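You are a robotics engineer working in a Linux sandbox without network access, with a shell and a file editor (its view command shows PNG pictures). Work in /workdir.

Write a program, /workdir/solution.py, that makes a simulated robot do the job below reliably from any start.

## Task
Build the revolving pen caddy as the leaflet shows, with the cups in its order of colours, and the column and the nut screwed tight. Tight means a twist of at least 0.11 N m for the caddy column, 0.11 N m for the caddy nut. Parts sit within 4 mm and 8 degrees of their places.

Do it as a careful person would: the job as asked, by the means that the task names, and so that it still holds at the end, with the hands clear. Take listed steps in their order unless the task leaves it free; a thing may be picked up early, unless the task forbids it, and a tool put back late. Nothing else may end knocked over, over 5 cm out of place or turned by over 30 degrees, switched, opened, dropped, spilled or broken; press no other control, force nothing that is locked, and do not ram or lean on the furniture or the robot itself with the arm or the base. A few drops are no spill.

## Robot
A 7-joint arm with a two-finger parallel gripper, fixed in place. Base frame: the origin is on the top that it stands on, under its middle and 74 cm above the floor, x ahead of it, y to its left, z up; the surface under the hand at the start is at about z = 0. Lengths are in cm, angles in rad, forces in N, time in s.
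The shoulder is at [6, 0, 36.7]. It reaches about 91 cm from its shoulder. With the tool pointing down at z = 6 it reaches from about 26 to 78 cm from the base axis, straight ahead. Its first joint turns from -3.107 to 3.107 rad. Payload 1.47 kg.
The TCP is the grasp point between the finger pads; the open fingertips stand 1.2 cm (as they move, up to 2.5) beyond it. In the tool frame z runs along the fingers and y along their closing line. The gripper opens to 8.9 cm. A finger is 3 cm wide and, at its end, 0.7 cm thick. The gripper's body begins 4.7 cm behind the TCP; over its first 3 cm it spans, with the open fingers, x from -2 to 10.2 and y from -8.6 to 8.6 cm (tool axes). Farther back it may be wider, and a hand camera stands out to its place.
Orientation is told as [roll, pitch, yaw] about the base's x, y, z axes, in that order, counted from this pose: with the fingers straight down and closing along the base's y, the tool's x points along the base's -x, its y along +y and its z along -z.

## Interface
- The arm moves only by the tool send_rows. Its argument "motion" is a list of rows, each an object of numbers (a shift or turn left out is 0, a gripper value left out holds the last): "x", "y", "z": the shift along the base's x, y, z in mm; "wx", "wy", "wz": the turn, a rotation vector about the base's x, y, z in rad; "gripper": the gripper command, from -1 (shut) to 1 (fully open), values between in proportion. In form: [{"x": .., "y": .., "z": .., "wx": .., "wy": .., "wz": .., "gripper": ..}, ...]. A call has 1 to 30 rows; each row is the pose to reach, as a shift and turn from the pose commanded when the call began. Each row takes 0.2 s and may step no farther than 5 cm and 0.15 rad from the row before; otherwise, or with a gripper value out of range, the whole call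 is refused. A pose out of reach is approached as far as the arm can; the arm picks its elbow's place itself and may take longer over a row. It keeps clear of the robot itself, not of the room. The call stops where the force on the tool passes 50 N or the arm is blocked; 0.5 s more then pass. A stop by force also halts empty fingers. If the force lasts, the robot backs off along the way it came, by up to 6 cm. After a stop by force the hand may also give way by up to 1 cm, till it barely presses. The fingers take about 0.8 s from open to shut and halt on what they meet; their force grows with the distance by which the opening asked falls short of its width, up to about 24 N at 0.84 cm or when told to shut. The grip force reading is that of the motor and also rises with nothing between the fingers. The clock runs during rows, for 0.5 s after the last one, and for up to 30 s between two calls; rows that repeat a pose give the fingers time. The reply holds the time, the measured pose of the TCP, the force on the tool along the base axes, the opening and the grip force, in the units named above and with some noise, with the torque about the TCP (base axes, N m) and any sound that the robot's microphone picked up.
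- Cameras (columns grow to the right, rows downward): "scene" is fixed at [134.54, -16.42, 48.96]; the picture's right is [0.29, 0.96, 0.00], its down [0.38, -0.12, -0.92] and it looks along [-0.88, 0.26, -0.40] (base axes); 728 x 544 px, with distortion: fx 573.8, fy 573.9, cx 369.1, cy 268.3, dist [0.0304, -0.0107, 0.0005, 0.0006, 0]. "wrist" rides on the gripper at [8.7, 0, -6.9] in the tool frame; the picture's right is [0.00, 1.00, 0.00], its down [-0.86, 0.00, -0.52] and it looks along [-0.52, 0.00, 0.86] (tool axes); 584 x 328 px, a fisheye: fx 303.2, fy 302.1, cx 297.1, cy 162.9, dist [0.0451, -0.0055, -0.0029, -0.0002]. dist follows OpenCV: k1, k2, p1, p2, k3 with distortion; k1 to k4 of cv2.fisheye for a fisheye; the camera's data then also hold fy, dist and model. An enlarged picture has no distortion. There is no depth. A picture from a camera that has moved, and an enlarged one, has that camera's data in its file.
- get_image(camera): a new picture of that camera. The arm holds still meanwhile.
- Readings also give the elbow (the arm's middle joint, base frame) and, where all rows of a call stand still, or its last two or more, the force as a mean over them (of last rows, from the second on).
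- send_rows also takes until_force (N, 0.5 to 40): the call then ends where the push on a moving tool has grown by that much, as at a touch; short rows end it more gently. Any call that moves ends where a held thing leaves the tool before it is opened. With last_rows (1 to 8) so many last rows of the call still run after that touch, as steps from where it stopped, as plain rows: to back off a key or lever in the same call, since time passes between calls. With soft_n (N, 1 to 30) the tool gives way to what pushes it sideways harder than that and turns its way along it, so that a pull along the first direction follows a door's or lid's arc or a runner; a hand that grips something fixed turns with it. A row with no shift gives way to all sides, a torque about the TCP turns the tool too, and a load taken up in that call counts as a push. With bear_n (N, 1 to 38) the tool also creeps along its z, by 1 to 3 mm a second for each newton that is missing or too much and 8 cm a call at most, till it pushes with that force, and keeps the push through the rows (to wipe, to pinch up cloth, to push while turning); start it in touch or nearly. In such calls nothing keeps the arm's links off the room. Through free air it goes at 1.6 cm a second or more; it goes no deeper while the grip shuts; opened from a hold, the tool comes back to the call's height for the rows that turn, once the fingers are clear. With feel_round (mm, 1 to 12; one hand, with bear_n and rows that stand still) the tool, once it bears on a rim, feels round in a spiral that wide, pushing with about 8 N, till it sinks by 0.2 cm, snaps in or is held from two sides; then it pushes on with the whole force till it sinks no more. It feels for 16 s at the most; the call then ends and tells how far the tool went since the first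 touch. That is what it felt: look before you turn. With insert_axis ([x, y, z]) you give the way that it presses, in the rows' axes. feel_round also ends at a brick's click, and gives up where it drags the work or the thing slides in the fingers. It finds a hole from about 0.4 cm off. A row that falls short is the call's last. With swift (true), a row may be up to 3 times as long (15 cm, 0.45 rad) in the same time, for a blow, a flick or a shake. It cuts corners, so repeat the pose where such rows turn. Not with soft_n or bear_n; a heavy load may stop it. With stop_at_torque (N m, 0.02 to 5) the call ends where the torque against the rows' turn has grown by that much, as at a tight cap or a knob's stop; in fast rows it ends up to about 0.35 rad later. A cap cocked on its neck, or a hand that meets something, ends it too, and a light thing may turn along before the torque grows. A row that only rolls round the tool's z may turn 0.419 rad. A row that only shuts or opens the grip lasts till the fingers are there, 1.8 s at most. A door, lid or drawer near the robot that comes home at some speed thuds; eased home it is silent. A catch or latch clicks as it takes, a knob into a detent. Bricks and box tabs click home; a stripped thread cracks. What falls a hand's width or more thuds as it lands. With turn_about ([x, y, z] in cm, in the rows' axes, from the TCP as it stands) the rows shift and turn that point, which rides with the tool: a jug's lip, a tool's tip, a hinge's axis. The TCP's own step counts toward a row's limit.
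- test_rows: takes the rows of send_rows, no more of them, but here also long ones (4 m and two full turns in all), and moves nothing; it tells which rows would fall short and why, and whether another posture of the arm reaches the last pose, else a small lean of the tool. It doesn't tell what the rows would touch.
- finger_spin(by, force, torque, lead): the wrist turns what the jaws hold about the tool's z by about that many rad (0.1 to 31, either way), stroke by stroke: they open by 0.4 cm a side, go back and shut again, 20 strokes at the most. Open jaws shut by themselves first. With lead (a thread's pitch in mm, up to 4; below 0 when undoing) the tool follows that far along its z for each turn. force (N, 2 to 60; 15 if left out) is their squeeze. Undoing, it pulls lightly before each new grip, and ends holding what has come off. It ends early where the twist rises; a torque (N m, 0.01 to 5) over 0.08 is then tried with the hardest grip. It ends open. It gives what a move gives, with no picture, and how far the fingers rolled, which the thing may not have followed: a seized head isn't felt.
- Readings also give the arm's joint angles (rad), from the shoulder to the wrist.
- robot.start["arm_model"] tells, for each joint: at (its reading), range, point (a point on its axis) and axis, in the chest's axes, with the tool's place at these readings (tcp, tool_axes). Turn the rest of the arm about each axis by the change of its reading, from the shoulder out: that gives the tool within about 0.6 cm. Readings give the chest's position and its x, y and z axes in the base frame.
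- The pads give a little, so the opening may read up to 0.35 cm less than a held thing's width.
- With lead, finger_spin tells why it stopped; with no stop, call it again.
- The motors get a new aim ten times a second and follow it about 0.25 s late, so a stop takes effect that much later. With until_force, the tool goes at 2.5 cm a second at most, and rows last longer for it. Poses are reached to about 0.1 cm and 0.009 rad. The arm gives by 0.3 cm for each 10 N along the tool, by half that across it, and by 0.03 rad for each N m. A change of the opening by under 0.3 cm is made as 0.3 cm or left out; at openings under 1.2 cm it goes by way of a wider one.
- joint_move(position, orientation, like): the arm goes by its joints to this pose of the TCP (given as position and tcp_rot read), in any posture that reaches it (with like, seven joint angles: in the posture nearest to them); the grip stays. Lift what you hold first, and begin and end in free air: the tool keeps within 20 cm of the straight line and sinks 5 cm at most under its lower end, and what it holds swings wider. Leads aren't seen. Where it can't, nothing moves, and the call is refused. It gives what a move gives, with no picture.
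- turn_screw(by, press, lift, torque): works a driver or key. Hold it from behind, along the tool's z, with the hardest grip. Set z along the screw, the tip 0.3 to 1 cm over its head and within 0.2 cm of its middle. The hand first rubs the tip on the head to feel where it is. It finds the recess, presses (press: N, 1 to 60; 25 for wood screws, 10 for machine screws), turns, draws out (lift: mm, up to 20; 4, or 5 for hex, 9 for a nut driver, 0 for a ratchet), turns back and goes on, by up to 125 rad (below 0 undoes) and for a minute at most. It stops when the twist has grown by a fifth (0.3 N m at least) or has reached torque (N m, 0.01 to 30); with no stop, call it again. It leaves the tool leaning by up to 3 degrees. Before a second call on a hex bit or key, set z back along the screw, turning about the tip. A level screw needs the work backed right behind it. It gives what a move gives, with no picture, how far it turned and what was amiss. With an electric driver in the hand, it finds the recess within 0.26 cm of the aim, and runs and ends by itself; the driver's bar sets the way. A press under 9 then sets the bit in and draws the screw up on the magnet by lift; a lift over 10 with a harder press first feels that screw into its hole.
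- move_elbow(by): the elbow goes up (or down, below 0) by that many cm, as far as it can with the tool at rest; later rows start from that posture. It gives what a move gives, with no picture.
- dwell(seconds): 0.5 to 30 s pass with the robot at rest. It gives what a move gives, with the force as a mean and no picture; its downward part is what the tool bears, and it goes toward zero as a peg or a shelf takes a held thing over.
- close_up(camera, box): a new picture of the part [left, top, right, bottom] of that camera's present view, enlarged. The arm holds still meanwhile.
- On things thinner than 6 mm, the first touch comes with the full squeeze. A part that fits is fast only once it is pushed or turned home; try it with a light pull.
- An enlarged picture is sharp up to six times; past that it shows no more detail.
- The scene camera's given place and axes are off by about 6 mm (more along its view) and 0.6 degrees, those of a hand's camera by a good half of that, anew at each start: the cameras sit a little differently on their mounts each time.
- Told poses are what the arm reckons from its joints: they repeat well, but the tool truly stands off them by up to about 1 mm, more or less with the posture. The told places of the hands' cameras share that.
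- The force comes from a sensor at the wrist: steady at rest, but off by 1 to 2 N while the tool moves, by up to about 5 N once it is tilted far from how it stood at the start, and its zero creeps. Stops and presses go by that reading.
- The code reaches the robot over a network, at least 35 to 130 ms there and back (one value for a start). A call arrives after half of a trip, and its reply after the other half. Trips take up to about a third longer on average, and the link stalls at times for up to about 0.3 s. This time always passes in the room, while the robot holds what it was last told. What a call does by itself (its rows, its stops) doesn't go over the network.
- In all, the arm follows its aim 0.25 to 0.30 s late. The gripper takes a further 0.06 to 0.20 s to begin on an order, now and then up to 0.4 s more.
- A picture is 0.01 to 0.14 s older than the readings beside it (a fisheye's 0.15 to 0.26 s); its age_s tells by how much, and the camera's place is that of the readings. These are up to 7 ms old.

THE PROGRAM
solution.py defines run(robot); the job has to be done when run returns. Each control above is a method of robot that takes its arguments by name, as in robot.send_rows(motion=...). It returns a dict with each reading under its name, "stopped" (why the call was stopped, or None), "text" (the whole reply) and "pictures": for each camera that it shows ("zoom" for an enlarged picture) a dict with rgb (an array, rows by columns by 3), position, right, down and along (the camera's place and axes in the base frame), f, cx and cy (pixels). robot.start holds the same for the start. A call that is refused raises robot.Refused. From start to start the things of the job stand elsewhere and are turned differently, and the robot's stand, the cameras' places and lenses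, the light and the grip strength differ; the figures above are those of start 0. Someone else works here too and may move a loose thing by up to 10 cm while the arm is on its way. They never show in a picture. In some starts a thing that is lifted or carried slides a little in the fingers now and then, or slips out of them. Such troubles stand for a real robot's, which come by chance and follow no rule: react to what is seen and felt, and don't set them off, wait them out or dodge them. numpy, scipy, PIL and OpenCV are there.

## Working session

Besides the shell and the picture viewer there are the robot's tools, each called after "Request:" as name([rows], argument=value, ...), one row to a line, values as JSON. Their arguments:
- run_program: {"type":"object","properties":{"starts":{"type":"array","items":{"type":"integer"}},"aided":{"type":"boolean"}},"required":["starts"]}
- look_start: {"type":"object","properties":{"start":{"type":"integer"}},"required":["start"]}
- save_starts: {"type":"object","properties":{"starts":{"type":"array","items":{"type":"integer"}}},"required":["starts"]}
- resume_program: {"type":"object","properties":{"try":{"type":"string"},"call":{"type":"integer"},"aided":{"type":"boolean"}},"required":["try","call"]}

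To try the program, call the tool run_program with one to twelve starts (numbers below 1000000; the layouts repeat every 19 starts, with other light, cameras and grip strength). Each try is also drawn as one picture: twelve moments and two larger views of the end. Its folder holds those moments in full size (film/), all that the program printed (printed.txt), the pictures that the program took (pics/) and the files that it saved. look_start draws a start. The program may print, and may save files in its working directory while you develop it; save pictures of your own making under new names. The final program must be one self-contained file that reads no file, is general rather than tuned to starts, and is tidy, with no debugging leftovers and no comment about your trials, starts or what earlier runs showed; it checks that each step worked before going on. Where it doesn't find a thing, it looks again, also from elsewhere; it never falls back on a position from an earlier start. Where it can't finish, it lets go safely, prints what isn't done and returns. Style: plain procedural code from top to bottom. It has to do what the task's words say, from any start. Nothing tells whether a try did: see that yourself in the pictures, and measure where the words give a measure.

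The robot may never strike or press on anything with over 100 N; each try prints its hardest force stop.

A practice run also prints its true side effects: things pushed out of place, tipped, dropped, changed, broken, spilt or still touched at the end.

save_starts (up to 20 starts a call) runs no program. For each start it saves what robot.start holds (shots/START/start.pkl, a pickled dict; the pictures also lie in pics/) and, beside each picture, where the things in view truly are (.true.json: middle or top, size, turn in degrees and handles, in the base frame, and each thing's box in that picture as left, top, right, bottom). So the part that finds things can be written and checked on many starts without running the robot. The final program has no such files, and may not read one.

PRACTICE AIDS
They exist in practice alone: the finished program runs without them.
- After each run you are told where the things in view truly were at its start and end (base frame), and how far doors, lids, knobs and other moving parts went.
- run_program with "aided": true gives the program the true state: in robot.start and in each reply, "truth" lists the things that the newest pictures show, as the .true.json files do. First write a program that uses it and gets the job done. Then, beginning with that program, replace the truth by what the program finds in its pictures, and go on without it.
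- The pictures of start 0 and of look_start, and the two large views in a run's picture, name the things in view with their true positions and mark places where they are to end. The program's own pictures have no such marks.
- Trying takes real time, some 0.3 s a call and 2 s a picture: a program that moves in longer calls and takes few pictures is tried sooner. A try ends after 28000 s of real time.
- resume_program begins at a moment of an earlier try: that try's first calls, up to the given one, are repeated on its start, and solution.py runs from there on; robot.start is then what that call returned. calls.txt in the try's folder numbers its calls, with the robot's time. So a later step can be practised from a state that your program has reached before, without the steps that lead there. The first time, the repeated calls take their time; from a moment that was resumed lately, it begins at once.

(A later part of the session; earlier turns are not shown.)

```bash
cd /workdir && cat src/a_head.py src/b_arm.py
```

```text
"""Builds the revolving pen caddy.

The hand camera maps the kit.  Each part is then measured, gripped, measured again in the
fingers, lowered into its place under a force guard and checked in a last picture.  A part that
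lies on its side, or stands where the large deck has to go, is first stood up on a free spot.
Lengths are in cm.  A part's pose is the middle "p" of its underside and its axis "a".
"""
import contextlib
import functools
import heapq
import itertools

import cv2
import numpy as np
from scipy.ndimage import distance_transform_edt
from scipy.spatial.transform import Rotation

UP = np.array([0.0, 0.0, 1.0])
TOOL_DOWN = np.diag([-1.0, 1.0, -1.0])
CAMERA_AT = np.array([8.7, 0.0, -6.9])
CAMERA_AXES = np.array([[0.0, 1.0, 0.0], [-0.8556, 0.0, -0.5176], [-0.5176, 0.0, 0.8556]])
CUBE = np.array(list(itertools.product((-1.0, 1.0), repeat=3)))
FULL_OPENING = 8.9
BOARD_HALF = np.array([33.8, 16.3])
BOARD_TOP = 0.9
BLOCK_FLOOR = 1.3
MAP_CORNER = np.array([-70.0, -100.0, 0.0])
MAP_CELLS = np.array([180, 200, 45])
RISE = 8.5
TWIST = 0.16

# How far a fit may shift a part along three axes and turn it about them.
FREE = (3.0, 3.0, 3.0, 0.5, 0.5, 0.5)
RESTING = (3.0, 3.0, 0.06, 0.025, 0.025, 0.5)
STANDING = (3.0, 3.0, 0.02, 0.002, 0.002, 0.5)
TURNING = (0.5, 0.5, 0.04, 0.002, 0.002, 0.1)


def seats(count, spread, outer, inner, floor, top, bevel):
    """The cylinders that make a deck's ring of rimmed seats."""
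    return [(spread * np.cos(angle), spread * np.sin(angle), *rest)
            for angle in np.arange(count) * 2 * np.pi / count
            for rest in ((outer, floor, top, 0, 0), (-inner, floor, top, 0, bevel))]


# For each deck: its seats' count and distance from the axis, and their rims' radii, floor, top and bevel.
SEATS = {"large deck": (5, 6.62, 2.74, 2.51, 0.46, 1.24, 0.22), "small deck": (4, 3.71, 1.94, 1.72, 0.46, 1.25, 0.22)}

# Each shape is a list of cylinders: x, y, radius (below 0 for a hole), low and high end, and the ends' bevels.
SHAPES = {
    "board": [(0, 0, 0, 0, BOARD_TOP, 0, 0)],
    "foot": [(0, 0, 6.2, 0, 1.2, 0, 0), (0, 0, 0.7, 0.9, 7.15, 0, 0.12), (0, 0, 0.29, 7.0, 8.23, 0, 0.09)],
    "ring": [(0, 0, 2.1, 0, 1.18, 0, 0), (0, 0, -0.75, 0, 1.18, 0.14, 0.14)],
    "large deck": [(0, 0, 9.52, 0, 0.46, 0, 0), (0, 0, 1.6, 0.46, 3.17, 0, 0), (0, 0, -0.73, 0, 3.17, 0, 0)]
    + seats(*SEATS["large deck"]),
    "collar": [(0, 0, 1.39, 0, 0.98, 0, 0), (0, 0, -0.74, 0, 0.98, 0.12, 0.12)],
    "column": [(0, 0, 1.1, 0, 7.53, 0, 0), (0, 0, 0.5, 7.53, 9.9, 0, 0.1), (0, 0, 0.3, 9.9, 11.0, 0, 0.11)],
    "cup": [(0, 0, 2.4, 0, 7.99, 0.17, 0), (0, 0, -2.17, 0.4, 7.99, 0, 0)],
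    "small deck": [(0, 0, 5.81, 0, 0.46, 0, 0), (0, 0, 1.09, 0.46, 2.39, 0, 0), (0, 0, -0.54, 0, 2.39, 0, 0)]
    + seats(*SEATS["small deck"]),
    "nut": [(0, 0, 0.89, 0, 1.81, 0, 0), (0, 0, 1.52, 1.81, 3.7, 0.2, 0.3)],
    "pot": [(0, 0, 1.6, 0, 2.98, 0.19, 0), (0, 0, -1.37, 0.38, 2.98, 0, 0)],
}

# Seen from above, each shape fills a disc of the first radius and fits into one of the second.  Plainest first.
SPOT_SIZES = {"foot": (5.5, 6.5), "block": (2, 3.5), "cup": (2, 5.5), "ring": (2, 2.5), "pot": (1.5, 2.5),
              "large deck": (8.5, 10), "small deck": (5, 6), "collar": (1.5, 2), "nut": (1, 2.5), "column": (3.5, 6),
              "shoulder": (1, 2)}

# Hue in degrees, its tolerance and the saturation at which a colour begins, against the board's colour.
COLOURS = {"red": (1, 12, 0.45), "orange": (26, 13, 0.5), "yellow": (49, 11, 0.5), "brass": (45, 12, 0.25),
           "wood": (30, 14, 0.15), "green": (142, 24, 0.18), "teal": (181, 17, 0.18), "blue": (225, 26, 0.2)}

# Where the pads may squeeze each shape: the radius there, and the lowest and highest level.
GRIP_ZONES = {"ring": (2.1, 0, 1.18), "large deck": (1.58, 1.3, 3.16), "collar": (1.39, 0, 0.98),
              "column": (1.1, 3.0, 7.5), "cup": (2.4, 0.3, 8.0), "small deck": (1.09, 1.3, 2.38),
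              "nut": (1.52, 2.0, 3.4), "pot": (1.6, 0.2, 2.98)}

# The leaflet's steps: shape, colour, level in the caddy, how deep it goes over or into what takes it, and its seat.
CUP_ORDER = ("blue", "green", "yellow", "red", "orange")
STEPS = [("foot", "dark", 0.0, 0.0, None), ("ring", "blue", 1.6, 6.63, None), ("large deck", "white", 2.8, 5.43, None),
         ("collar", "brass", 6.0, 2.23, None), ("column", "steel", 7.1, 1.13, None),
         *[("cup", colour, 3.38, 0.66, seat) for seat, colour in enumerate(CUP_ORDER)],
         ("small deck", "white", 14.62, 3.5, None), ("nut", "dark", 17.0, 1.1, None),
         *[("pot", "teal", 15.18, 0.7, seat) for seat in range(4)]]
DECK_OF = {"cup": "large deck", "pot": "small deck"}
SCREWED = ("column", "nut")

# What is known at the moment: the robot, its last readings and the map of the table.
S = {}


class Trouble(Exception):
    """A step did not work."""


class NoGrip(Trouble):
    """A part can't be gripped where it is now."""


# ---------------------------------------------------------------- geometry

def unit(v):
    return v / np.maximum(np.linalg.norm(v, axis=-1, keepdims=True), 1e-9)


def turn(axis, angle):
    """Rotation matrices about one axis, one for each angle."""
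    k = np.array([[0, -axis[2], axis[1]], [axis[2], 0, -axis[0]], [-axis[1], axis[0], 0]])
    angle = np.asarray(angle, float)[..., None, None]
    return np.eye(3) + np.sin(angle) * k + (1 - np.cos(angle)) * (k @ k)


def angle_between(a, b):
    return np.degrees(np.arccos(np.clip(np.sum(unit(a) * unit(b), -1), -1, 1)))


def swing(start, end):
    """The smallest rotation that takes one direction to another."""
    axis = np.cross(start, end)
    if np.linalg.norm(axis) < 1e-6:
        return np.eye(3) if start @ end > 0 else TOOL_DOWN
    return turn(unit(axis), np.radians(angle_between(start, end)))


def frame(axis):
    return swing(UP, axis)


def turn_between(R, other):
    return np.degrees(Rotation.from_matrix(other @ R.T).magnitude())


def circle(count):
    angle = np.arange(count) * 2 * np.pi / count
    return np.c_[np.cos(angle), np.sin(angle), np.zeros(count)]


def axes_of(part):
    return frame(part["a"]) @ turn(UP, part.get("spin", 0.0))


def posed(part, p, axes):
    level = frame(axes[:, 2]).T @ axes[:, 0]
    return dict(part, p=p, a=axes[:, 2], spin=np.arctan2(level[1], level[0]))


def height_of(part):
    return max(cylinder[4] for cylinder in SHAPES[part["shape"]])


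def radius_of(part):
    return max(cylinder[2] for cylinder in SHAPES[part["shape"]])


def middle_of(part):
    return part["p"] + part["a"] * height_of(part) / 2


def moved(part, shift, spin):
    """The part shifted, and turned about its middle."""
    axes = Rotation.from_rotvec(spin).as_matrix() @ axes_of(part)
    return posed(part, middle_of(part) + shift - axes[:, 2] * height_of(part) / 2, axes)


def flipped(part):
    return dict(part, p=2 * middle_of(part) - part["p"], a=-part["a"])


def in_room(held):
    """Where a part is, given its pose in the tool frame."""
    return posed(held, S["p"] + S["R"] @ held["p"], S["R"] @ axes_of(held))


def in_tool(part):
    return posed(part, (part["p"] - S["p"]) @ S["R"], S["R"].T @ axes_of(part))


def name_of(part):
    return (part["colour"] + " ") * (part["shape"] == "cup") + part["shape"]


# ---------------------------------------------------------------- kinematics

def load_arm(start):
    model, chest = start["arm_model"], np.array(start["chest position"])
    S["zero"], S["range"] = np.array(model["at"]), np.array(model["range"])
    S["pivots"], S["axes"] = np.array(model["point"]) + chest, unit(np.array(model["axis"]))
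    S["tcp"] = np.array(model["tcp"]) + chest
    S["tool"] = Rotation.from_matrix(np.array(model["tool_axes"]).T).as_matrix()


def forward(q):
    """The tool's place and axes, and each joint's pivot and axis, for rows of joint angles."""
    q = np.atleast_2d(q)
    R, shift = np.tile(np.eye(3), (len(q), 1, 1)), np.zeros((len(q), 3))
    pivots, axes = [], []
    for i in range(7):
        pivots.append(R @ S["pivots"][i] + shift)
        axes.append(R @ S["axes"][i])
        R = R @ turn(S["axes"][i], q[:, i] - S["zero"][i])
        shift = pivots[-1] - R @ S["pivots"][i]
    return R @ S["tcp"] + shift, R @ S["tool"], np.stack(pivots, 1), np.stack(axes, 1)


def postures(p, R, q=None):
    """Joint angles with the elbow on top for these poses, and which of them are usable."""
    p, R = np.atleast_2d(p), R.reshape(-1, 3, 3)
    if q is None:
        wrist = p - 24.7 * R[:, :, 2] - S["pivots"][0]
        q = np.tile([0.0, 0.0, 0.0, 1.9, 0.0, 1.2, 0.0], (len(p), 1))
        q[:, 0] = np.arctan2(wrist[:, 1], wrist[:, 0])
        now = forward(q)[1]
        q[:, 6] = np.arctan2(np.sum(R[:, :, 0] * now[:, :, 1], 1), np.sum(R[:, :, 0] * now[:, :, 0], 1))
    q = np.array(q)
    for _ in range(30):
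        at, now, pivots, axes = forward(q)
        miss = np.c_[p - at, 25 * Rotation.from_matrix(R @ now.transpose(0, 2, 1)).as_rotvec()]
        if np.abs(miss).max() < 0.02:
            break
        Jt = np.concatenate([np.cross(axes, at[:, None] - pivots), 25 * axes], 2)
        eased = Jt * np.array([1, 1, 0.05, 1, 1, 1, 1])[:, None]
        step = (eased @ np.linalg.solve(Jt.transpose(0, 2, 1) @ eased + 2 * np.eye(6), miss[..., None]))[..., 0]
        q += step / np.maximum(1, np.abs(step).max(1) / 0.4)[:, None]
        q[:, 3] = np.clip(q[:, 3], 0.55, 3.2)
    q[:, 6] = (q[:, 6] + np.pi) % (2 * np.pi) - np.pi
    usable = np.all((q > S["range"][:, 0] + 0.07) & (q < S["range"][:, 1] - 0.07), 1)
    usable &= (np.abs(miss).max(1) < 0.1) & (q[:, 3] > 0.68) & (np.abs(q[:, 4]) < 2.0)
    return q, usable & (np.abs(q[:, 2]) < 0.5) & (np.abs(q[:, 0]) < 2.3) & (q[:, 1] > S["lean back"])


# ---------------------------------------------------------------- room to move

def fingertip(opening):
    """How far the fingertips stand beyond the TCP."""
    return 5.5 * np.sqrt(1 - ((opening / 2 - 0.95) / 5.5) ** 2) - 3.04


@functools.lru_cache(maxsize=64)
def hand_balls(opening):
    """The hand as rows of x, y, z, radius and the gap to keep, in the tool frame."""
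    half, tip = opening / 2, fingertip(opening)
    elbow = np.array([np.interp(opening, [0, 4, 8.9], v) for v in ([4.5, 6.3, 8.0], [-4.6, -5.2, -7.2])])
    side = [(x, half + 0.35, tip - z, 0.35, 0.12)
            for x in (-1.15, -0.38, 0.38, 1.15) for z in (0.35, 1.1, 1.9, 2.8, 3.65)]
    side += [(x, half + 0.95, tip - z, 0.42, 0.2) for x in (-0.4, 0.4) for z in (1.25, 2.1, 3.0, 3.9)]
    side += [(x, half + 1.05, tip - 4.7, 0.75, 0.3) for x in (-0.8, 0.8)]
    side += [(0, half + 2.4, tip - 6.0, 1.0, 0.3), (0, *elbow, 1.0, 0.4),
             (0, (elbow[0] + 5) / 2, elbow[1] - 1, 1.0, 0.4)]
    side += [(x, y, -5.9, 1.2, 0.4) for x in (-1.1, 1.1) for y in (0.8, 2.4, 3.9)]
    side += [(x, y, -8.5, 2.0, 0.5) for x in (-0.8, 0.8) for y in (1.1, 3.2)]
    side += [(x, 2.2, -12.0, 3.0, 0.5) for x in (-0.5, 0.5)]
    side += [(-4.4, 0.7, z, 1.45, 0.4) for z in (-8.8, -10.8)] + [(0, 4.4, -16.6, 1.3, 0.5)]
    middle = [(0, 0, -16.0, 4.4, 0.6), (0, 0, -20.0, 4.6, 0.8), (0, 0, -24.5, 5.0, 0.8),
              (9.4, 0, -8.8, 2.2, 0.5), (7.0, 0, -10.3, 1.0, 0.5), (5.0, 0, -11.8, 1.0, 0.5)]
    return np.vstack([side, np.array(side) * [1, -1, 1, 1, 1], middle])


def part_balls(part):
    """Points on the outline of a part, in the form of hand_balls."""
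    points = [radius * circle(int(8 + 3 * radius)) + height * UP
              for x, y, radius, low, high, _, _ in SHAPES[part["shape"]] if radius > 0 and x == y == 0
              for height in np.linspace(low, high, 2 + int((high - low) / 2.5))]
    points = part["p"] + np.vstack(points) @ frame(part["a"]).T
    return np.c_[points, np.zeros(len(points)), np.full(len(points), 0.1)]


def cylinders_of(parts, holes=False):
    """Rows of middle, axis, radius and half length of the cylinders that these parts are made of."""
    rows = [np.zeros((0, 8))]
    for part in parts:
        x, y, radius, low, high, _, _ = np.array(SHAPES[part["shape"]]).T
        middles = part["p"] + np.c_[x, y, (low + high) / 2] @ axes_of(part).T
        rows.append(np.c_[middles, np.tile(part["a"], (len(x), 1)), radius, (high - low) / 2][(radius > 0) | holes])
    return np.vstack(rows)


def cylinder_distance(points, cylinder):
    offset = points - cylinder[:3]
    along = offset @ cylinder[3:6]
    out = np.sqrt(np.maximum(np.sum(offset * offset, -1) - along ** 2, 0)) - cylinder[6]
    along = np.abs(along) - cylinder[7]
    return np.hypot(np.maximum(out, 0), np.maximum(along, 0)) + np.minimum(np.maximum(out, along), 0)


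def box_distance(points, box):
    middle, axes, half = box
    out = np.abs((points - middle) @ axes) - half
    return np.linalg.norm(np.maximum(out, 0), axis=-1) + np.minimum(out.max(-1), 0)


def map_cells(points):
    return tuple(np.moveaxis(np.clip((points - MAP_CORNER + 0.5).astype(int), 0, MAP_CELLS - 1), -1, 0))


def clutter_distance(points):
    return S["clutter"][map_cells(points)]


def room_distance(points, cylinders, near):
    """Distance from points to the table, the boxes of the map and the cylinders; exact up to near."""
    distance = np.minimum(points[..., 2], clutter_distance(points))
    flat = points.reshape(-1, 3)
    low, high = flat.min(0), flat.max(0)
    for box in S["boxes"].values():
        if np.linalg.norm(box[0] - np.clip(box[0], low, high)) < np.linalg.norm(box[2]) + near:
            distance = np.minimum(distance, box_distance(points, box))
    for cylinder in cylinders:
        if np.linalg.norm(cylinder[:3] - np.clip(cylinder[:3], low, high)) < np.hypot(*cylinder[6:]) + near:
            distance = np.minimum(distance, cylinder_distance(points, cylinder))
    return distance


def off_board(points):
    """How far outside the board's rim these points lie; below 0 inside."""
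    middle, axes, _ = S["boxes"]["board"]
    return (np.abs((points - middle) @ axes)[..., :2] - BOARD_HALF).max(-1)


def off_board_direction(place):
    return circle(24)[np.argmax(off_board(place + circle(24)))]


def hand_room(p, R, balls, cylinders):
    """The free room round each ball at each pose, beyond the gap that it has to keep."""
    points = p[:, None] + balls[:, :3] @ R.transpose(0, 2, 1)
    return room_distance(points, np.vstack([cylinders, S["posts"]]), 9.0) - balls[:, 3] - balls[:, 4]


def funnel_room(p, R, balls):
    """How far each ball is within the space known to be free of other things: high up, or in a funnel over the board."""
    points = p[:, None] + balls[:, :3] @ R.transpose(0, 2, 1)
    room = points[..., 2] - 29
    if "board" in S["boxes"]:
        room = np.maximum(room, np.minimum(0.57 * points[..., 2] - 0.82 * off_board(points), points[..., 2] - S["unmapped"]))
    return room - balls[:, 3]


def arm_room(q, cylinders):
    """The free room round the elbow, the forearm and the wrist in each posture."""
    pivots = forward(q)[2]
    share = np.array([0.0, 0.35, 0.7, 1.0])[:, None]
    points = pivots[:, None, 3] * (1 - share) + pivots[:, None, 4] * share
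    room = (room_distance(points, cylinders, 12.0) - [8.0, 7.0, 7.0, 8.0]).min(1)
    return np.minimum(room, cylinder_distance(points, S["posts"][-1]).min(1) - 5.0)


def carried_balls(opening):
    held = S["held"]
    return np.vstack([hand_balls(opening)] + ([part_balls(held)] if held else []))


# ---------------------------------------------------------------- moving

def note(reply):
    """Keeps the readings of a reply."""
    S["p"], S["q"] = np.array(reply["position"], float), np.array(reply["joint angles"], float)
    S["R"] = Rotation.from_euler("xyz", reply["tcp_rot"]).as_matrix() @ TOOL_DOWN
    S["opening"] = reply["grip_width"]
    S["force"] = np.array(reply.get("mean force", reply["contact_force"]), float)
    return reply


def row(shift, spin=(0, 0, 0)):
    return dict(zip(("x", "y", "z", "wx", "wy", "wz"), map(float, np.r_[10 * np.array(shift), spin])))


def set_opening(opening):
    return note(S["robot"].send_rows(motion=[{"gripper": float(np.clip(2 * opening / FULL_OPENING - 1, -1, 1))}]))


def slide(p, R=None, step=3.0, **guards):
    """Moves the tool along a straight line; returns why it was stopped, or None."""
    R = S["R"] if R is None else R
    shift, spin = p - S["p"], Rotation.from_matrix(R @ S["R"].T).as_rotvec()
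    count = int(np.clip(np.ceil(max(np.linalg.norm(shift) / step, np.linalg.norm(spin) / 0.12)), 1, 30))
    rows = [row(shift * i / count, spin * i / count) for i in range(1, count + 1)]
    return note(S["robot"].send_rows(motion=rows, **guards))["stopped"]


def way_is_clear(start, end, balls, cylinders, gap):
    """Whether the joints can go straight from one posture to the other."""
    count = int(np.abs((end - start) * [3, 3, 2, 2, 1.5, 1.5, 0.6]).max() / 0.07) + 3
    share = np.linspace(0, 1, count)
    q = start + (end - start) * share[:, None]
    p, R = forward(q)[:2]
    room = np.minimum(hand_room(p, R, balls, cylinders).min(1), arm_room(q, cylinders))
    gone = np.r_[0, np.cumsum(np.linalg.norm(np.diff(p, axis=0), axis=1))]
    for free, wanted, grace in ((room, gap, 0.3), (funnel_room(p, R, balls).min(1), 0.0, 1.0)):
        near_ends = np.minimum(free[0] + 0.1 * gone, free[-1] + 0.1 * (gone[-1] - gone)) - grace
        if np.any(free < np.minimum(wanted, near_ends)):
            return False
    return True


def ladder(q):
    """Postures that lead up from this one: straight up at first, then to a high one with the tool down."""
    p, R = [v[0] for v in forward(q)[:2]]
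    rises = np.array([3.0, 7.0, 12.0])[:, None] * UP
    above, usable = postures(p + rises, np.tile(R, (3, 1, 1)), np.tile(q, (3, 1)))
    rungs = [q, *above[usable & (np.abs(above - q).max(1) < 1.0) & (p[2] < 35)]]
    high = np.array([q[0], -0.2, 0.0, 1.75, 0.0, 1.59, q[6]])
    return rungs + [rungs[-1] + share * (high - rungs[-1]) for share in (0.25, 0.6, 1.0)]


def shortest_way(q):
    """The postures on the shortest clear way to this one, or None."""
    balls, cylinders = carried_balls(S["opening"]), cylinders_of(S["parts"] + S["built"])
    nodes = np.array(ladder(S["q"]) + ladder(q)[::-1])
    places = forward(nodes)[0]
    ways, reached = [(0.0, [0])], set()
    while ways:
        length, way = heapq.heappop(ways)
        if way[-1] in reached or (len(way) > 1 and not way_is_clear(*nodes[way[-2:]], balls, cylinders, 2.0)):
            continue
        if way[-1] == len(nodes) - 1:
            return nodes[way]
        reached.add(way[-1])
        for k in range(way[-1] + 1, len(nodes)):
            heapq.heappush(ways, (length + 2 + np.linalg.norm(places[k] - places[way[-1]]), way + [k]))
    return None


def follow(q):
    """Leads the tool by rows along the way that it has when the joints go straight to this posture."""
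    share = np.linspace(0, 1, int(np.abs(q - S["q"]) @ [2, 2, 2, 1.5, 1, 1, 1] / 0.11) + 2)[1:, None]
    poses = list(zip(*forward(S["q"] + (q - S["q"]) * share)[:2]))
    for first in range(0, len(poses), 20):
        rows = [row(p - S["p"], Rotation.from_matrix(R @ S["R"].T).as_rotvec()) for p, R in poses[first:first + 20]]
        reply = note(S["robot"].send_rows(motion=rows))
        if reply["stopped"]:
            break
    return reply


def joint_move(q, pose=None):
    """Goes straight to a posture; tells whether the arm got there."""
    p, R = pose or [v[0] for v in forward(q)[:2]]
    angles = Rotation.from_matrix(R @ TOOL_DOWN).as_euler("xyz")
    try:
        reply = note(S["robot"].joint_move(position=p.tolist(), orientation=angles.tolist(), like=q.tolist()))
    except S["robot"].Refused:
        reply = follow(q)
    if reply["stopped"]:
        raise Trouble("the move was stopped: " + reply["stopped"])
    return np.linalg.norm(p - S["p"]) < 1.5 and turn_between(S["R"], R) < 6


def travel(p, R, q):
    """Goes to a pose in free air, keeping clear of all that is on the map; tells whether there was a way."""
    way = shortest_way(q)
    S["shunned"].append(q)
    if way is not None:
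        stops = [a + (b - a) * share for a, b in zip(way, way[1:])
                 for share in np.linspace(0, 1, 2 + int(abs(b[0] - a[0]) / 1.2))[1:]]
        if all(joint_move(stop) for stop in stops[:-1]) and joint_move(q, (p, R)):
            S["shunned"].pop()
            return True
    return False


def posture_cost(q):
    """A cost for postures near those with which something went wrong."""
    return sum(3 * np.exp(-np.sum((q - other) ** 2, 1) / 0.15) for other in S["shunned"])


def begin(robot):
    S.clear()
    S.update(robot=robot, parts=[], built=[], done=set(), held=None, spins={})
    S.update(mount=np.zeros(6), unmapped=13.0, shunned=[], tried=[])
    S["lean back"], S["clutter"] = -0.72, np.full(MAP_CELLS, 99.0)
    S["boxes"] = {"stand": (np.array([0.0, 3.5, 8.2]), np.eye(3), np.array([14.0, 17.5, 1.8]))}
    S["posts"] = np.array([[6, 0, 27, 0, 0, 1, 6.8, 17], [0, 0, 3.3, 0, 0, 1, 13, 3.3],
                           [-10, 17.5, 60, 0, 0, 1, 3.5, 50]], float)
    load_arm(robot.start)
    note(robot.start)
```

```bash
cd /workdir && cat src/c_eye.py
```

```text
# ---------------------------------------------------------------- pictures

def camera_of(view):
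    """The camera's place and its axes as rows, put right by what is known of the hand camera's mount."""
    axes = np.array([view["right"], view["down"], view["along"]])
    return view["position"] + S["mount"][:3] @ axes, Rotation.from_rotvec(S["mount"][3:]).as_matrix().T @ axes


def pixels(view, points):
    place, axes = camera_of(view)
    seen = (points - place) @ axes.T
    off = np.maximum(np.hypot(seen[..., 0], seen[..., 1]), 1e-9)
    angle = np.minimum(np.arctan2(off, seen[..., 2]), 1.4)
    radius = fisheye(view, angle) if view.get("model") == "fisheye" else np.tan(angle)
    return seen[..., :2] * (radius / off)[..., None] * [view["f"], view.get("fy", view["f"])] + [view["cx"], view["cy"]]


def fisheye(view, angle):
    return angle * np.polyval(np.r_[view["dist"][::-1], 1], angle ** 2)


def sample(image, at):
    """The image's values at these pixels; NaN where it shows nothing."""
    flat = at.reshape(-1, 2).astype(np.float32)
    rows = np.resize(flat, (len(flat) // 1024 + 1, 1024, 2))
    values = cv2.remap(image, rows, None, cv2.INTER_LINEAR, borderValue=(np.nan,) * 4)
    return values.reshape(rows.size // 2, -1)[:len(flat)].reshape(at.shape[:-1] + image.shape[2:])


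def covered(view, bodies):
    """The pixels behind which these convex bodies lie, each given by its corners."""
    mask = np.zeros(view["rgb"].shape[:2], np.uint8)
    for corners in bodies:
        outline = np.clip(pixels(view, corners), -5000, 5000).round().astype(np.int32)
        cv2.fillConvexPoly(mask, cv2.convexHull(outline), 1)
    return mask > 0


def corners_of(cylinders, margin):
    ends = np.array([-1, 1])[:, None, None] * UP
    return [c[:3] + ((c[6] + margin) * circle(20) + (c[7] + margin) * ends).reshape(-1, 3) @ frame(c[3:6]).T
            for c in cylinders]


def view_of(picture):
    """A picture of the hand camera with the logarithm of its colours, in which the robot is blanked out."""
    view = dict(picture)
    view["log"] = cv2.GaussianBlur(np.log(picture["rgb"].astype(np.float32) + 12), (0, 0), 0.9)
    hand = [S["p"] + (ball[:3] + ball[3] * CUBE * [1.1, 1.05, 1.25]) @ S["R"].T
            for ball in hand_balls(S["opening"]) if ball[2] > -7.5]
    view["log"][covered(view, hand)] = np.nan
    return view


def plan_grid(half, pitch, height):
    """Points on a level plane, in rows along y and columns along x."""
    x, y = (np.arange(-h, h + pitch / 2, pitch) for h in half)
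    return np.stack(np.meshgrid(x, y, [height]), -1)[:, :, 0]


def mean_of(stack, least=1.0):
    """The mean along the first axis of the values that aren't NaN, counting at least so many."""
    stack = np.array(stack)
    return np.nansum(stack, 0) / np.maximum(np.sum(~np.isnan(stack), 0), least)


# ---------------------------------------------------------------- the board

def board_rim():
    """Points round the board in its own frame, and the directions that lead off it."""
    points, outward = [], []
    for axis, side in itertools.product((0, 1), (-1, 1)):
        along = np.arange(1 - BOARD_HALF[1 - axis], BOARD_HALF[1 - axis], 1.5)
        across = side * np.eye(3)[axis]
        points.append(BOARD_HALF[axis] * across + along[:, None] * np.eye(3)[1 - axis] + BOARD_TOP * UP)
        outward.append(np.tile(across, (len(along), 1)))
    return np.vstack(points), np.vstack(outward)


def find_board(views):
    """The board, roughly: the dark oblong of its size on the light table."""
    grid = plan_grid((70, 90), 1.0, 0.6) + [30, 0, 0]
    plans = [sample(view["log"].mean(2), pixels(view, grid)) for view in views]
    slope = mean_of([np.clip(np.gradient(plan), -0.15, 0.15) for plan in plans]).astype(np.float32)
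    slope = [cv2.GaussianBlur(s, (0, 0), 0.8) for s in slope[::-1]]
    points, outward = board_rim()
    best = (-np.inf,)
    for yaw in np.radians(np.arange(0, 180, 2.0)):
        axes = turn(UP, yaw)
        cells = np.round(points @ axes.T).astype(int) + 40
        score = 0
        for k in (0, 1):
            kernel = np.zeros((81, 81), np.float32)
            np.add.at(kernel, (cells[:, 1], cells[:, 0]), outward @ axes[k])
            score = score + cv2.filter2D(slope[k], -1, kernel, borderType=cv2.BORDER_CONSTANT)
        if score.max() > best[0]:
            best = score.max(), grid.reshape(-1, 3)[score.argmax()] * [1, 1, 0], yaw
    return dict(shape="board", p=best[1], a=UP, spin=best[2])


def board_tiles():
    """The corners of small oblongs that cover the board, all but its very rim."""
    middle, axes, _ = S["boxes"]["board"]
    half = (BOARD_HALF - 0.7) / [8, 4]
    return [middle + np.c_[half * (CUBE[::2, :2] + (x, y)), np.full(4, BOARD_TOP)] @ axes.T
            for x in range(-7, 8, 2) for y in range(-3, 4, 2)]


def board_colour(view):
    """The board's colour in this picture, or in the last one that showed enough of it."""
    middle, axes, _ = S["boxes"]["board"]
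    points = middle + plan_grid(BOARD_HALF - 1, 1.0, BOARD_TOP).reshape(-1, 3) @ axes.T
    colours = sample(view["log"], pixels(view, points))
    shown = ~np.isnan(colours[:, 0])
    colours = colours[shown][thickness(cylinders_of(S["parts"] + S["built"]), camera_of(view)[0], points[shown]) == 0]
    if len(colours) > 25:
        S["board colour"] = np.median(colours, 0)
    return S.get("board colour")


def colour_map(view, colour):
    """How surely each pixel has this colour, from 0 to 1."""
    if view.get("colour") != colour:
        if "board colour" not in view:
            view["board colour"] = board_colour(view)
        tint = view["log"] - view["board colour"]
        light, tint = tint.mean(2), tint @ np.complex64(np.exp(2j * np.pi * np.arange(3) / 3))
        grey = np.clip((0.3 - np.abs(tint)) / 0.1, 0, 1)
        if colour in ("white", "steel"):
            share = grey * (light - 0.12) / 0.3
        elif colour == "dark":
            share = grey * (4 * np.minimum((tint * np.exp(1j)).real, 0.05) - light - 0.17) / 0.3
        else:
            hue, tolerance, least = COLOURS[colour]
            miss = np.abs(np.angle(tint * np.exp(-1j * np.radians(hue)), True))
            share = np.clip((np.abs(tint) - least) / (0.15 + least / 2), 0, 1) * np.clip(3 - 3 * miss / tolerance, 0, 1)
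        view["colour"], view["colour map"] = colour, np.clip(share, 0, 1).astype(np.float32)
    return view["colour map"]


# ---------------------------------------------------------------- fitting parts to pictures

def thickness(cylinders, eye, points, beyond=0.0):
    """How much material lies on the rays from the eye to the points, and so far beyond them."""
    length = np.linalg.norm(points - eye, axis=-1, keepdims=True)
    rays, start, axis = (points - eye) / length, eye - cylinders[:, :3], cylinders[:, 3:6]
    climb, level = rays @ axis.T + 1e-9, np.sum(start * axis, 1)
    start = start - level[:, None] * axis
    a, b = np.maximum(1 - climb ** 2, 1e-9), rays @ start.T
    root = np.sqrt(np.maximum(b * b - a * (np.sum(start * start, 1) - cylinders[:, 6] ** 2), 0))
    middle, half = -level / climb, cylinders[:, 7] / np.abs(climb)
    enter = np.maximum(np.maximum((-b - root) / a, middle - half), 0)
    leave = np.minimum(np.minimum((-b + root) / a, middle + half), length + beyond)
    return np.maximum(leave - enter, 0) @ np.sign(cylinders[:, 6])


def edges_of(part, eye, others):
    """The part's edge points that the eye sees, and the directions across the edges, away from the material."""
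    own, axes, axis = cylinders_of([part], True), axes_of(part), part["a"]
    if part["shape"] == "board":
        points, outward = (v @ axes.T for v in board_rim())
        tangents = np.cross(UP, outward)
        return part["p"] + points, unit(np.cross(part["p"] + points - eye, tangents)), tangents
    edges = []
    for middle, radius, half, drawn in zip(own[:, :3], own[:, 6], own[:, 7], SHAPES[part["shape"]]):
        spokes = circle(int(14 + 9 * abs(radius))) @ axes.T
        around, out = spokes @ np.cross(axis, np.eye(3)), np.sign(radius) * spokes
        for end, bevel in zip((-1, 1), drawn[5:]):
            corner = middle + radius * out + end * half * axis
            for cut in [end * axis, out][:1 + (bevel > 0)]:
                edges.append(np.hstack([corner - bevel * cut, around, out + end * axis, np.full((len(out), 1), bevel)]))
        toward = eye - middle - axis * (axis @ (eye - middle))
        if 0 < radius < np.linalg.norm(toward) and half > 0.45:
            line = middle + np.linspace(0.25 - half, half - 0.25, int(3 + 4 * half))[:, None] * axis
            for side in (-1, 1):
                spoke = turn(axis, side * np.arccos(radius / np.linalg.norm(toward))) @ unit(toward)
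                edges.append(np.hstack([line + radius * spoke, np.tile(np.r_[axis, spoke, 0], (len(line), 1))]))
    edges = np.vstack(edges)
    edges = edges[thickness(np.vstack([own, others]), eye, edges[:, :3]) < 0.06 + 1.45 * edges[:, 9]]
    points, tangents, outward = edges[:, :3], edges[:, 3:6], edges[:, 6:9]
    across = unit(np.cross(points - eye, tangents))
    return points, across * np.where(np.sum(across * outward, 1) < 0, -1, 1)[:, None], tangents


def match(view, image, points, across, tangents, reach):
    """For each edge point: how far across it the image has an edge, how clear that is, and the pixel size.

    An image of one layer tells where a colour is, and counts only edges that lead out of it."""
    at = pixels(view, points)
    step = (pixels(view, points + 0.01 * across) - at) / 0.01
    side = unit(pixels(view, points + 0.01 * tangents) - at)
    pixel = 1 / np.linalg.norm(step, axis=1)
    pitch = np.maximum(pixel, reach / 20)
    count = int(np.clip(reach / np.median(pitch), 2, 20))
    line = at[:, None] + (np.arange(-count - 2, count + 3) * pitch[:, None])[..., None] * step[:, None]
    profile = sum(sample(image, line + shift * side[:, None]) for shift in (-1.5, 0, 1.5)) / 3
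    change = profile[:, 2:] - profile[:, :-2]
    strength = np.linalg.norm(change, axis=2) if image.ndim == 3 else np.maximum(-0.5 * change, 0)
    shown = ~np.isnan(strength[:, count:count + 3]).any(1)
    before, peak, after = (np.nan_to_num(strength[:, k:2 * count + 1 + k]) for k in range(3))
    clear = np.where((peak >= before) & (peak > after), peak ** 2 / (peak ** 2 + 0.01), 0)
    if image.ndim == 2:
        clear *= peak > 0.5 * peak.max(1, keepdims=True)
    index = np.arange(-count, count + 1)
    best = np.arange(len(at)), np.argmax(clear * np.exp(-(index / count) ** 2), 1)
    finer = (after - before)[best] / np.maximum(2 * (2 * peak - before - after)[best], 1e-6)
    return (index[best[1]] + np.clip(finer, -0.5, 0.5)) * pitch, np.where(shown, clear[best], np.nan), pixel


def observe(part, view, reach, by_colour, others):
    """Matches a part's edges in one picture; by colour, only those of its outline."""
    eye = camera_of(view)[0]
    points, across, tangents = edges_of(part, eye, others)
    keep = ~np.isnan(sample(view["log"], pixels(view, points))[:, 0])
    if by_colour:
        keep &= thickness(cylinders_of([part]), eye, points + 0.12 * across, 50.0) == 0
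    if keep.sum() < 8:
        return None
    points, across, tangents = points[keep], across[keep], tangents[keep]
    image = colour_map(view, part["colour"]) if by_colour else view["log"]
    offset, clear, pixel = match(view, image, points, across, tangents, reach)
    keep = ~np.isnan(clear)
    return [v[keep] for v in (points, across, offset, clear, pixel)] if keep.sum() >= 8 else None


def fit(parts, views, reaches, by_colour=False, slack=FREE, axes=np.eye(3), others=(), mount=False):
    """Moves parts till their edges lie on those in the pictures; with mount, the hand camera moves too.

    All parts shift as one.  slack tells how far they may be expected to shift along these axes and to turn about them."""
    parts = list(parts)
    stiffness = np.r_[slack[:3], np.tile(slack[3:], len(parts)), np.repeat([0.4, 0.008], 3)] ** -2.0
    gone = np.r_[np.zeros(3 + 3 * len(parts)), S["mount"] * mount]
    for reach in reaches:
        rows, offsets, weights, spreads = [], [], [], []
        for (k, part), view in itertools.product(enumerate(parts), views):
            seen = observe(part, view, reach, by_colour, cylinders_of([*others, *parts[:k], *parts[k + 1:]], True))
            if seen:
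                points, across, offset, clear, pixel = seen
                eye, camera = camera_of(view)
                rows.append(np.zeros((len(points), len(gone))))
                rows[-1][:, :3] = across @ axes
                rows[-1][:, 3 * k + 3:3 * k + 6] = np.cross(points - middle_of(part), across) @ axes
                rows[-1][:, -6:] = -np.c_[across @ camera.T, np.cross(points - eye, across) @ camera.T] * mount
                offsets.append(offset)
                weights.append(clear * min(1.0, 60 / len(points)))
                spreads.append(np.sqrt((0.5 * pixel) ** 2 + (0.12 * reach) ** 2 + 0.012 ** 2))
        if not rows:
            break
        J, offset, weight, spread = np.vstack(rows), *map(np.concatenate, (offsets, weights, spreads))
        step = np.zeros(len(gone))
        for tolerance in (8.0, 4.0, 2.0, 1.5, 1.5):
            trust = weight / spread ** 2 / (1 + ((offset - J @ step) / (tolerance * spread)) ** 2) ** 1.5
            step = np.linalg.solve((J.T * trust) @ J + np.diag(stiffness), (J.T * trust) @ offset - stiffness * gone)
        gone += step
        parts = [moved(part, axes @ step[:3], axes @ spin) for part, spin in zip(parts, step[3:].reshape(-1, 3))]
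        if mount:
            S["mount"] = gone[-6:].copy()
    return parts


def support(part, views, by_colour=False, others=(), loose=0.05):
    """The share of the part's edge points that the pictures bear out, and how many were in sight."""
    found = [observe(part, view, 0.1 + loose, by_colour, cylinders_of(others, True)) for view in views]
    borne = [clear * np.exp(-(offset / np.hypot(1.3 * pixel, loose + 0.07 * by_colour)) ** 2)
             for _, _, offset, clear, pixel in filter(None, found)]
    borne = np.concatenate(borne + [[]])
    return borne.sum() / max(len(borne), 20), len(borne)


# ---------------------------------------------------------------- other things on the table

def rays_of(view, at):
    """The directions in which the hand camera sees these pixels."""
    off = (at - [view["cx"], view["cy"]]) / [view["f"], view["fy"]]
    angles = np.linspace(0, 1.3, 200)
    angle = np.interp(np.linalg.norm(off, axis=1), fisheye(view, angles), angles)
    return np.c_[unit(off) * np.sin(angle)[:, None], np.cos(angle)] @ camera_of(view)[1]


def raised_marks(views):
    """The places of the marks above the table that two pictures have in common."""
    finder, marks, places = cv2.SIFT_create(1500, contrastThreshold=0.02), [], [np.zeros((0, 3))]
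    for view in views:
        grey = cv2.normalize(cv2.cvtColor(view["rgb"], cv2.COLOR_RGB2GRAY), None, 0, 255, cv2.NORM_MINMAX)
        spots, looks = finder.detectAndCompute(grey, np.uint8(~np.isnan(view["log"][..., 0])))
        if len(spots) > 10:
            marks.append((camera_of(view)[0], rays_of(view, cv2.KeyPoint_convert(spots)), unit(np.sqrt(looks))))
    for (eye, rays, looks), (other_eye, other_rays, other_looks) in itertools.combinations(marks, 2):
        base, cosine = other_eye - eye, rays @ other_rays.T
        far = ((rays @ base)[:, None] - cosine * (other_rays @ base)) / np.maximum(1 - cosine ** 2, 1e-6)
        height = eye[2] + far * rays[:, 2:]
        meet = (np.abs(unit(np.cross(rays, base)) @ other_rays.T) < 0.025) & (cosine < 0.98)
        likeness = np.where(meet & (far > 10) & (height < 34), looks @ other_looks.T, 0)
        second, first = np.sort(likeness, 1)[:, -2:].T
        best = likeness.argmax(1)
        sure = (first > 0.87) & (1 - first < 0.7 * (1 - second)) & (likeness.argmax(0)[best] == np.arange(len(best)))
        places.append((eye + rays * far[np.arange(len(best)), best][:, None])[sure])
    places = np.vstack(places)
    return places[places[:, 2] > 2.5]


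def map_clutter(views):
    """Maps what stands beside the board.  Whatever may rise behind it counts as taken, too."""
    marks = raised_marks(views)
    marks = marks[(off_board(marks) > 1) & (box_distance(marks * [1, 1, 0] + 8 * UP, S["boxes"]["stand"]) > 2.5)]
    for cylinder in cylinders_of(S["parts"]):
        marks = marks[cylinder_distance(marks, cylinder) > 3]
    marks = marks[np.sum(np.linalg.norm(marks[:, None] - marks, axis=2) < 3.5, 1) > 5]
    free = np.ones(MAP_CELLS, bool)
    for mark in marks[off_board(marks) > 0.4 * marks[:, 2]]:
        for behind in range(0, 20, 2):
            x, y, z = map_cells(mark + behind * (off_board_direction(mark) + 1.4 * UP))
            free[x, y, :min(z, 27) + 1] = False
    if not free.all():
        S["clutter"] = distance_transform_edt(free) - 1.5


# ---------------------------------------------------------------- finding parts

def spots(shape, colour, views, known, heights=(1.7, 4.0, 7.0, 11.0, 17.0)):
    """Places where a thing of this colour and about this size may be, the likeliest first.

    Steel shows only against the board."""
    middle, axes, half = S["boxes"]["stand"]
    alike = [part for part in known if part["colour"] in (colour, *COLOURS) or colour == "steel"]
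    hidden = corners_of(cylinders_of(alike), 0.35) + [middle + (half + 0.5) * CUBE]
    maps = [np.where(covered(view, hidden), np.float32(np.nan), colour_map(view, colour)) for view in views]
    middle, axes, half = S["boxes"]["board"]
    if colour == "steel":
        maps = [m * covered(view, board_tiles()) for m, view in zip(maps, views)]
    inner, outer = SPOT_SIZES[shape]
    apart = np.linalg.norm(plan_grid((outer + 2, outer + 2), 0.5, 0), axis=2)
    core, halo = np.float32(apart <= inner), np.float32(np.abs(apart - outer - 1) <= 1)
    found = []
    for height in heights[:5 if S["built"] else 2]:
        grid = middle + plan_grid(BOARD_HALF + 24, 0.5, height) @ axes.T
        for view in views:
            if height not in view:
                view[height] = pixels(view, grid).astype(np.float32)
        plan = np.float32(mean_of([sample(m, view[height]) for m, view in zip(maps, views)], min(2, len(views))))
        score = cv2.filter2D(plan, -1, core / core.sum() - halo / halo.sum()) - 0.004 * height
        peaks = (score == cv2.dilate(score, core.astype(np.uint8))) & (score > 0.15)
        found += zip(score[peaks], grid[peaks])
    places = []
    for _, place in sorted(found, key=lambda f: -f[0]):
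        if clutter_distance(place) > 0 and all(np.linalg.norm((place - other)[:2]) > inner + 1 for other in places):
            places.append(place)
    return places


def lowest(part):
    return part_balls(part)[:, 2].min()


def guesses(shape, colour, place):
    """The ways in which a part may rest at this place."""
    sides = circle(12) if shape == "column" else circle(8)[:8 if shape == "nut" else 4]
    axes = [UP] if shape == "foot" or shape in SEATS else [UP, *sides] + [-UP] * (shape == "nut")
    if abs(off_board(place)) < 2.5:
        axes.append(unit(UP + 0.45 * off_board_direction(place)))
    parts = [dict(shape=shape, colour=colour, p=place, a=axis) for axis in axes]
    parts = [dict(part, p=2 * place - middle_of(part) + shift * part["a"]) for part in parts
             for shift in ((-1, 1, 3) if shape == "column" and part["a"] is not UP else (0,))]
    if place[2] < 5:
        floor = BOARD_TOP * np.clip(0.5 - off_board(place) / 3, 0, 1)
        parts = [dict(part, p=part["p"] + (floor - lowest(part)) * UP) for part in parts]
    return parts


def best_spin(deck, views, others=()):
    """The deck turned so that its seats lie on those in the pictures, and no farther than they call for."""
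    half = np.pi / SEATS[deck["shape"]][0]
    turned = {angle: dict(deck, spin=deck.get("spin", 0.0) + angle) for angle in [0, *np.arange(-half, half, 0.05)]}
    return turned[max(turned, key=lambda a: support(turned[a], views, others=others, loose=0.15)[0] + 0.02 * (a == 0))]


def sharpness(view, place):
    """Pixels per cm at this place."""
    return view["f"] / np.linalg.norm(view["position"] - place)


def open_end(part, views):
    """How surely the top of a cup or pot is its open end, which is darker within than on its rim."""
    outer, inner = (abs(cylinder[2]) for cylinder in SHAPES[part["shape"]])
    spokes, evidence = circle(24) @ axes_of(part).T, 0.0
    for view, end in itertools.product(views, (-1, 1)):
        middle = middle_of(part) + end * part["a"] * height_of(part) / 2
        rim, disc = (np.median(sample(view["log"], pixels(view, middle + radius * spokes)).mean(1))
                     for radius in ((outer + inner) / 2, 0.6 * inner))
        facing = np.clip(3 * end * unit(view["position"] - middle) @ part["a"] - 0.4, 0, 1)
        darker = np.nan_to_num(np.clip(rim - disc - 0.1, -0.2, 0.3))
        evidence += end * facing * darker * min(1, sharpness(view, middle) / 30) ** 2
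    return evidence


def score_of(part, views, others):
    """How well the pictures bear a part out, from 0 to 1."""
    share = 0.2 if part["colour"] in ("dark", "steel") else 0.4
    by_colour = support(part, views, True, others)[0] if part["colour"] != "steel" else 0.5
    return share * by_colour + (1 - share) * support(part, views, False, others)[0]


def settle(part, views, others, by_colour=True):
    """The part fitted from a rough pose, and its score.  Only sharp pictures can tilt or lift it much."""
    sharp = max(sharpness(view, part["p"]) for view in views) > 15
    rough, fine = (STANDING,) * 2 if part["shape"] == "foot" else (RESTING, FREE if sharp else RESTING)
    if lowest(part) > 1.5:
        rough = fine = FREE
    by_colour &= part["colour"] != "steel"
    part, = fit([part], views, (1.6, 1.2, 0.8, 0.6)[not by_colour:], by_colour, rough, others=others)
    part, = fit([part], views, (0.6, 0.5, 0.4, 0.3), by_colour, fine, others=others)
    if part["shape"] in SEATS:
        part = best_spin(part, views, others)
    part, = fit([part], views, (0.3, 0.2), False, fine, others=others)
    if part["shape"] in ("cup", "pot") and open_end(part, views) + 0.03 * part["a"][2] < 0:
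        part = flipped(part)
    if part["shape"] in ("ring", "collar") and part["a"][2] < 0:
        part = flipped(part)
    part, = fit([part], views, (0.15, 0.1), False, fine, others=others)
    twin = any(other["shape"] == part["shape"] and np.linalg.norm(middle_of(other) - middle_of(part)) < radius_of(part)
               for other in others)
    return part, score_of(part, views, others) * (lowest(part) > -0.7 and not twin)


def best_fit(shape, colour, place, views, known, first=()):
    """The best match for a part near this place, and its score; the first guesses may be given."""
    views = [view for view in views if not np.isnan(sample(view["log"], pixels(view, place + 1.5 * circle(4)))).all()]
    views = sorted(views, key=lambda view: -sharpness(view, place))[:4]
    others = [other for other in known if np.linalg.norm(other["p"] - place) < 22]
    best = None, 0.0
    rounds = [(first, False), (first, True), (None, True), (None, False), (None, False)]
    for starts, by_colour in rounds[:3 if colour == "steel" else 5]:
        if views and best[1] < 0.58:
            starts = guesses(shape, colour, place) if starts is None else starts
            best = max([best] + [settle(start, views, others, by_colour) for start in starts], key=lambda b: b[1])
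            place = (place + middle_of(best[0])) / 2 if best[0] else place
    return best


def find(shape, colour, views, known):
    """Matches for a part in these pictures with their scores, the best first."""
    if shape == "column":
        places = spots(shape, colour, views, known, [2.0])[:2]
        places += [place - 2 * UP for place in spots("shoulder", colour, views, known, [8.4])[:2]]
    else:
        places = spots(shape, colour, views, known)[:4]
    found = []
    for place in places:
        part, score = best_fit(shape, colour, place, views, known)
        if part:
            found.append((part, score - 0.01 * max(0, off_board(place) - 5)))
            if found[-1][1] > 0.58:
                break
    return sorted(found, key=lambda f: -f[1])
```

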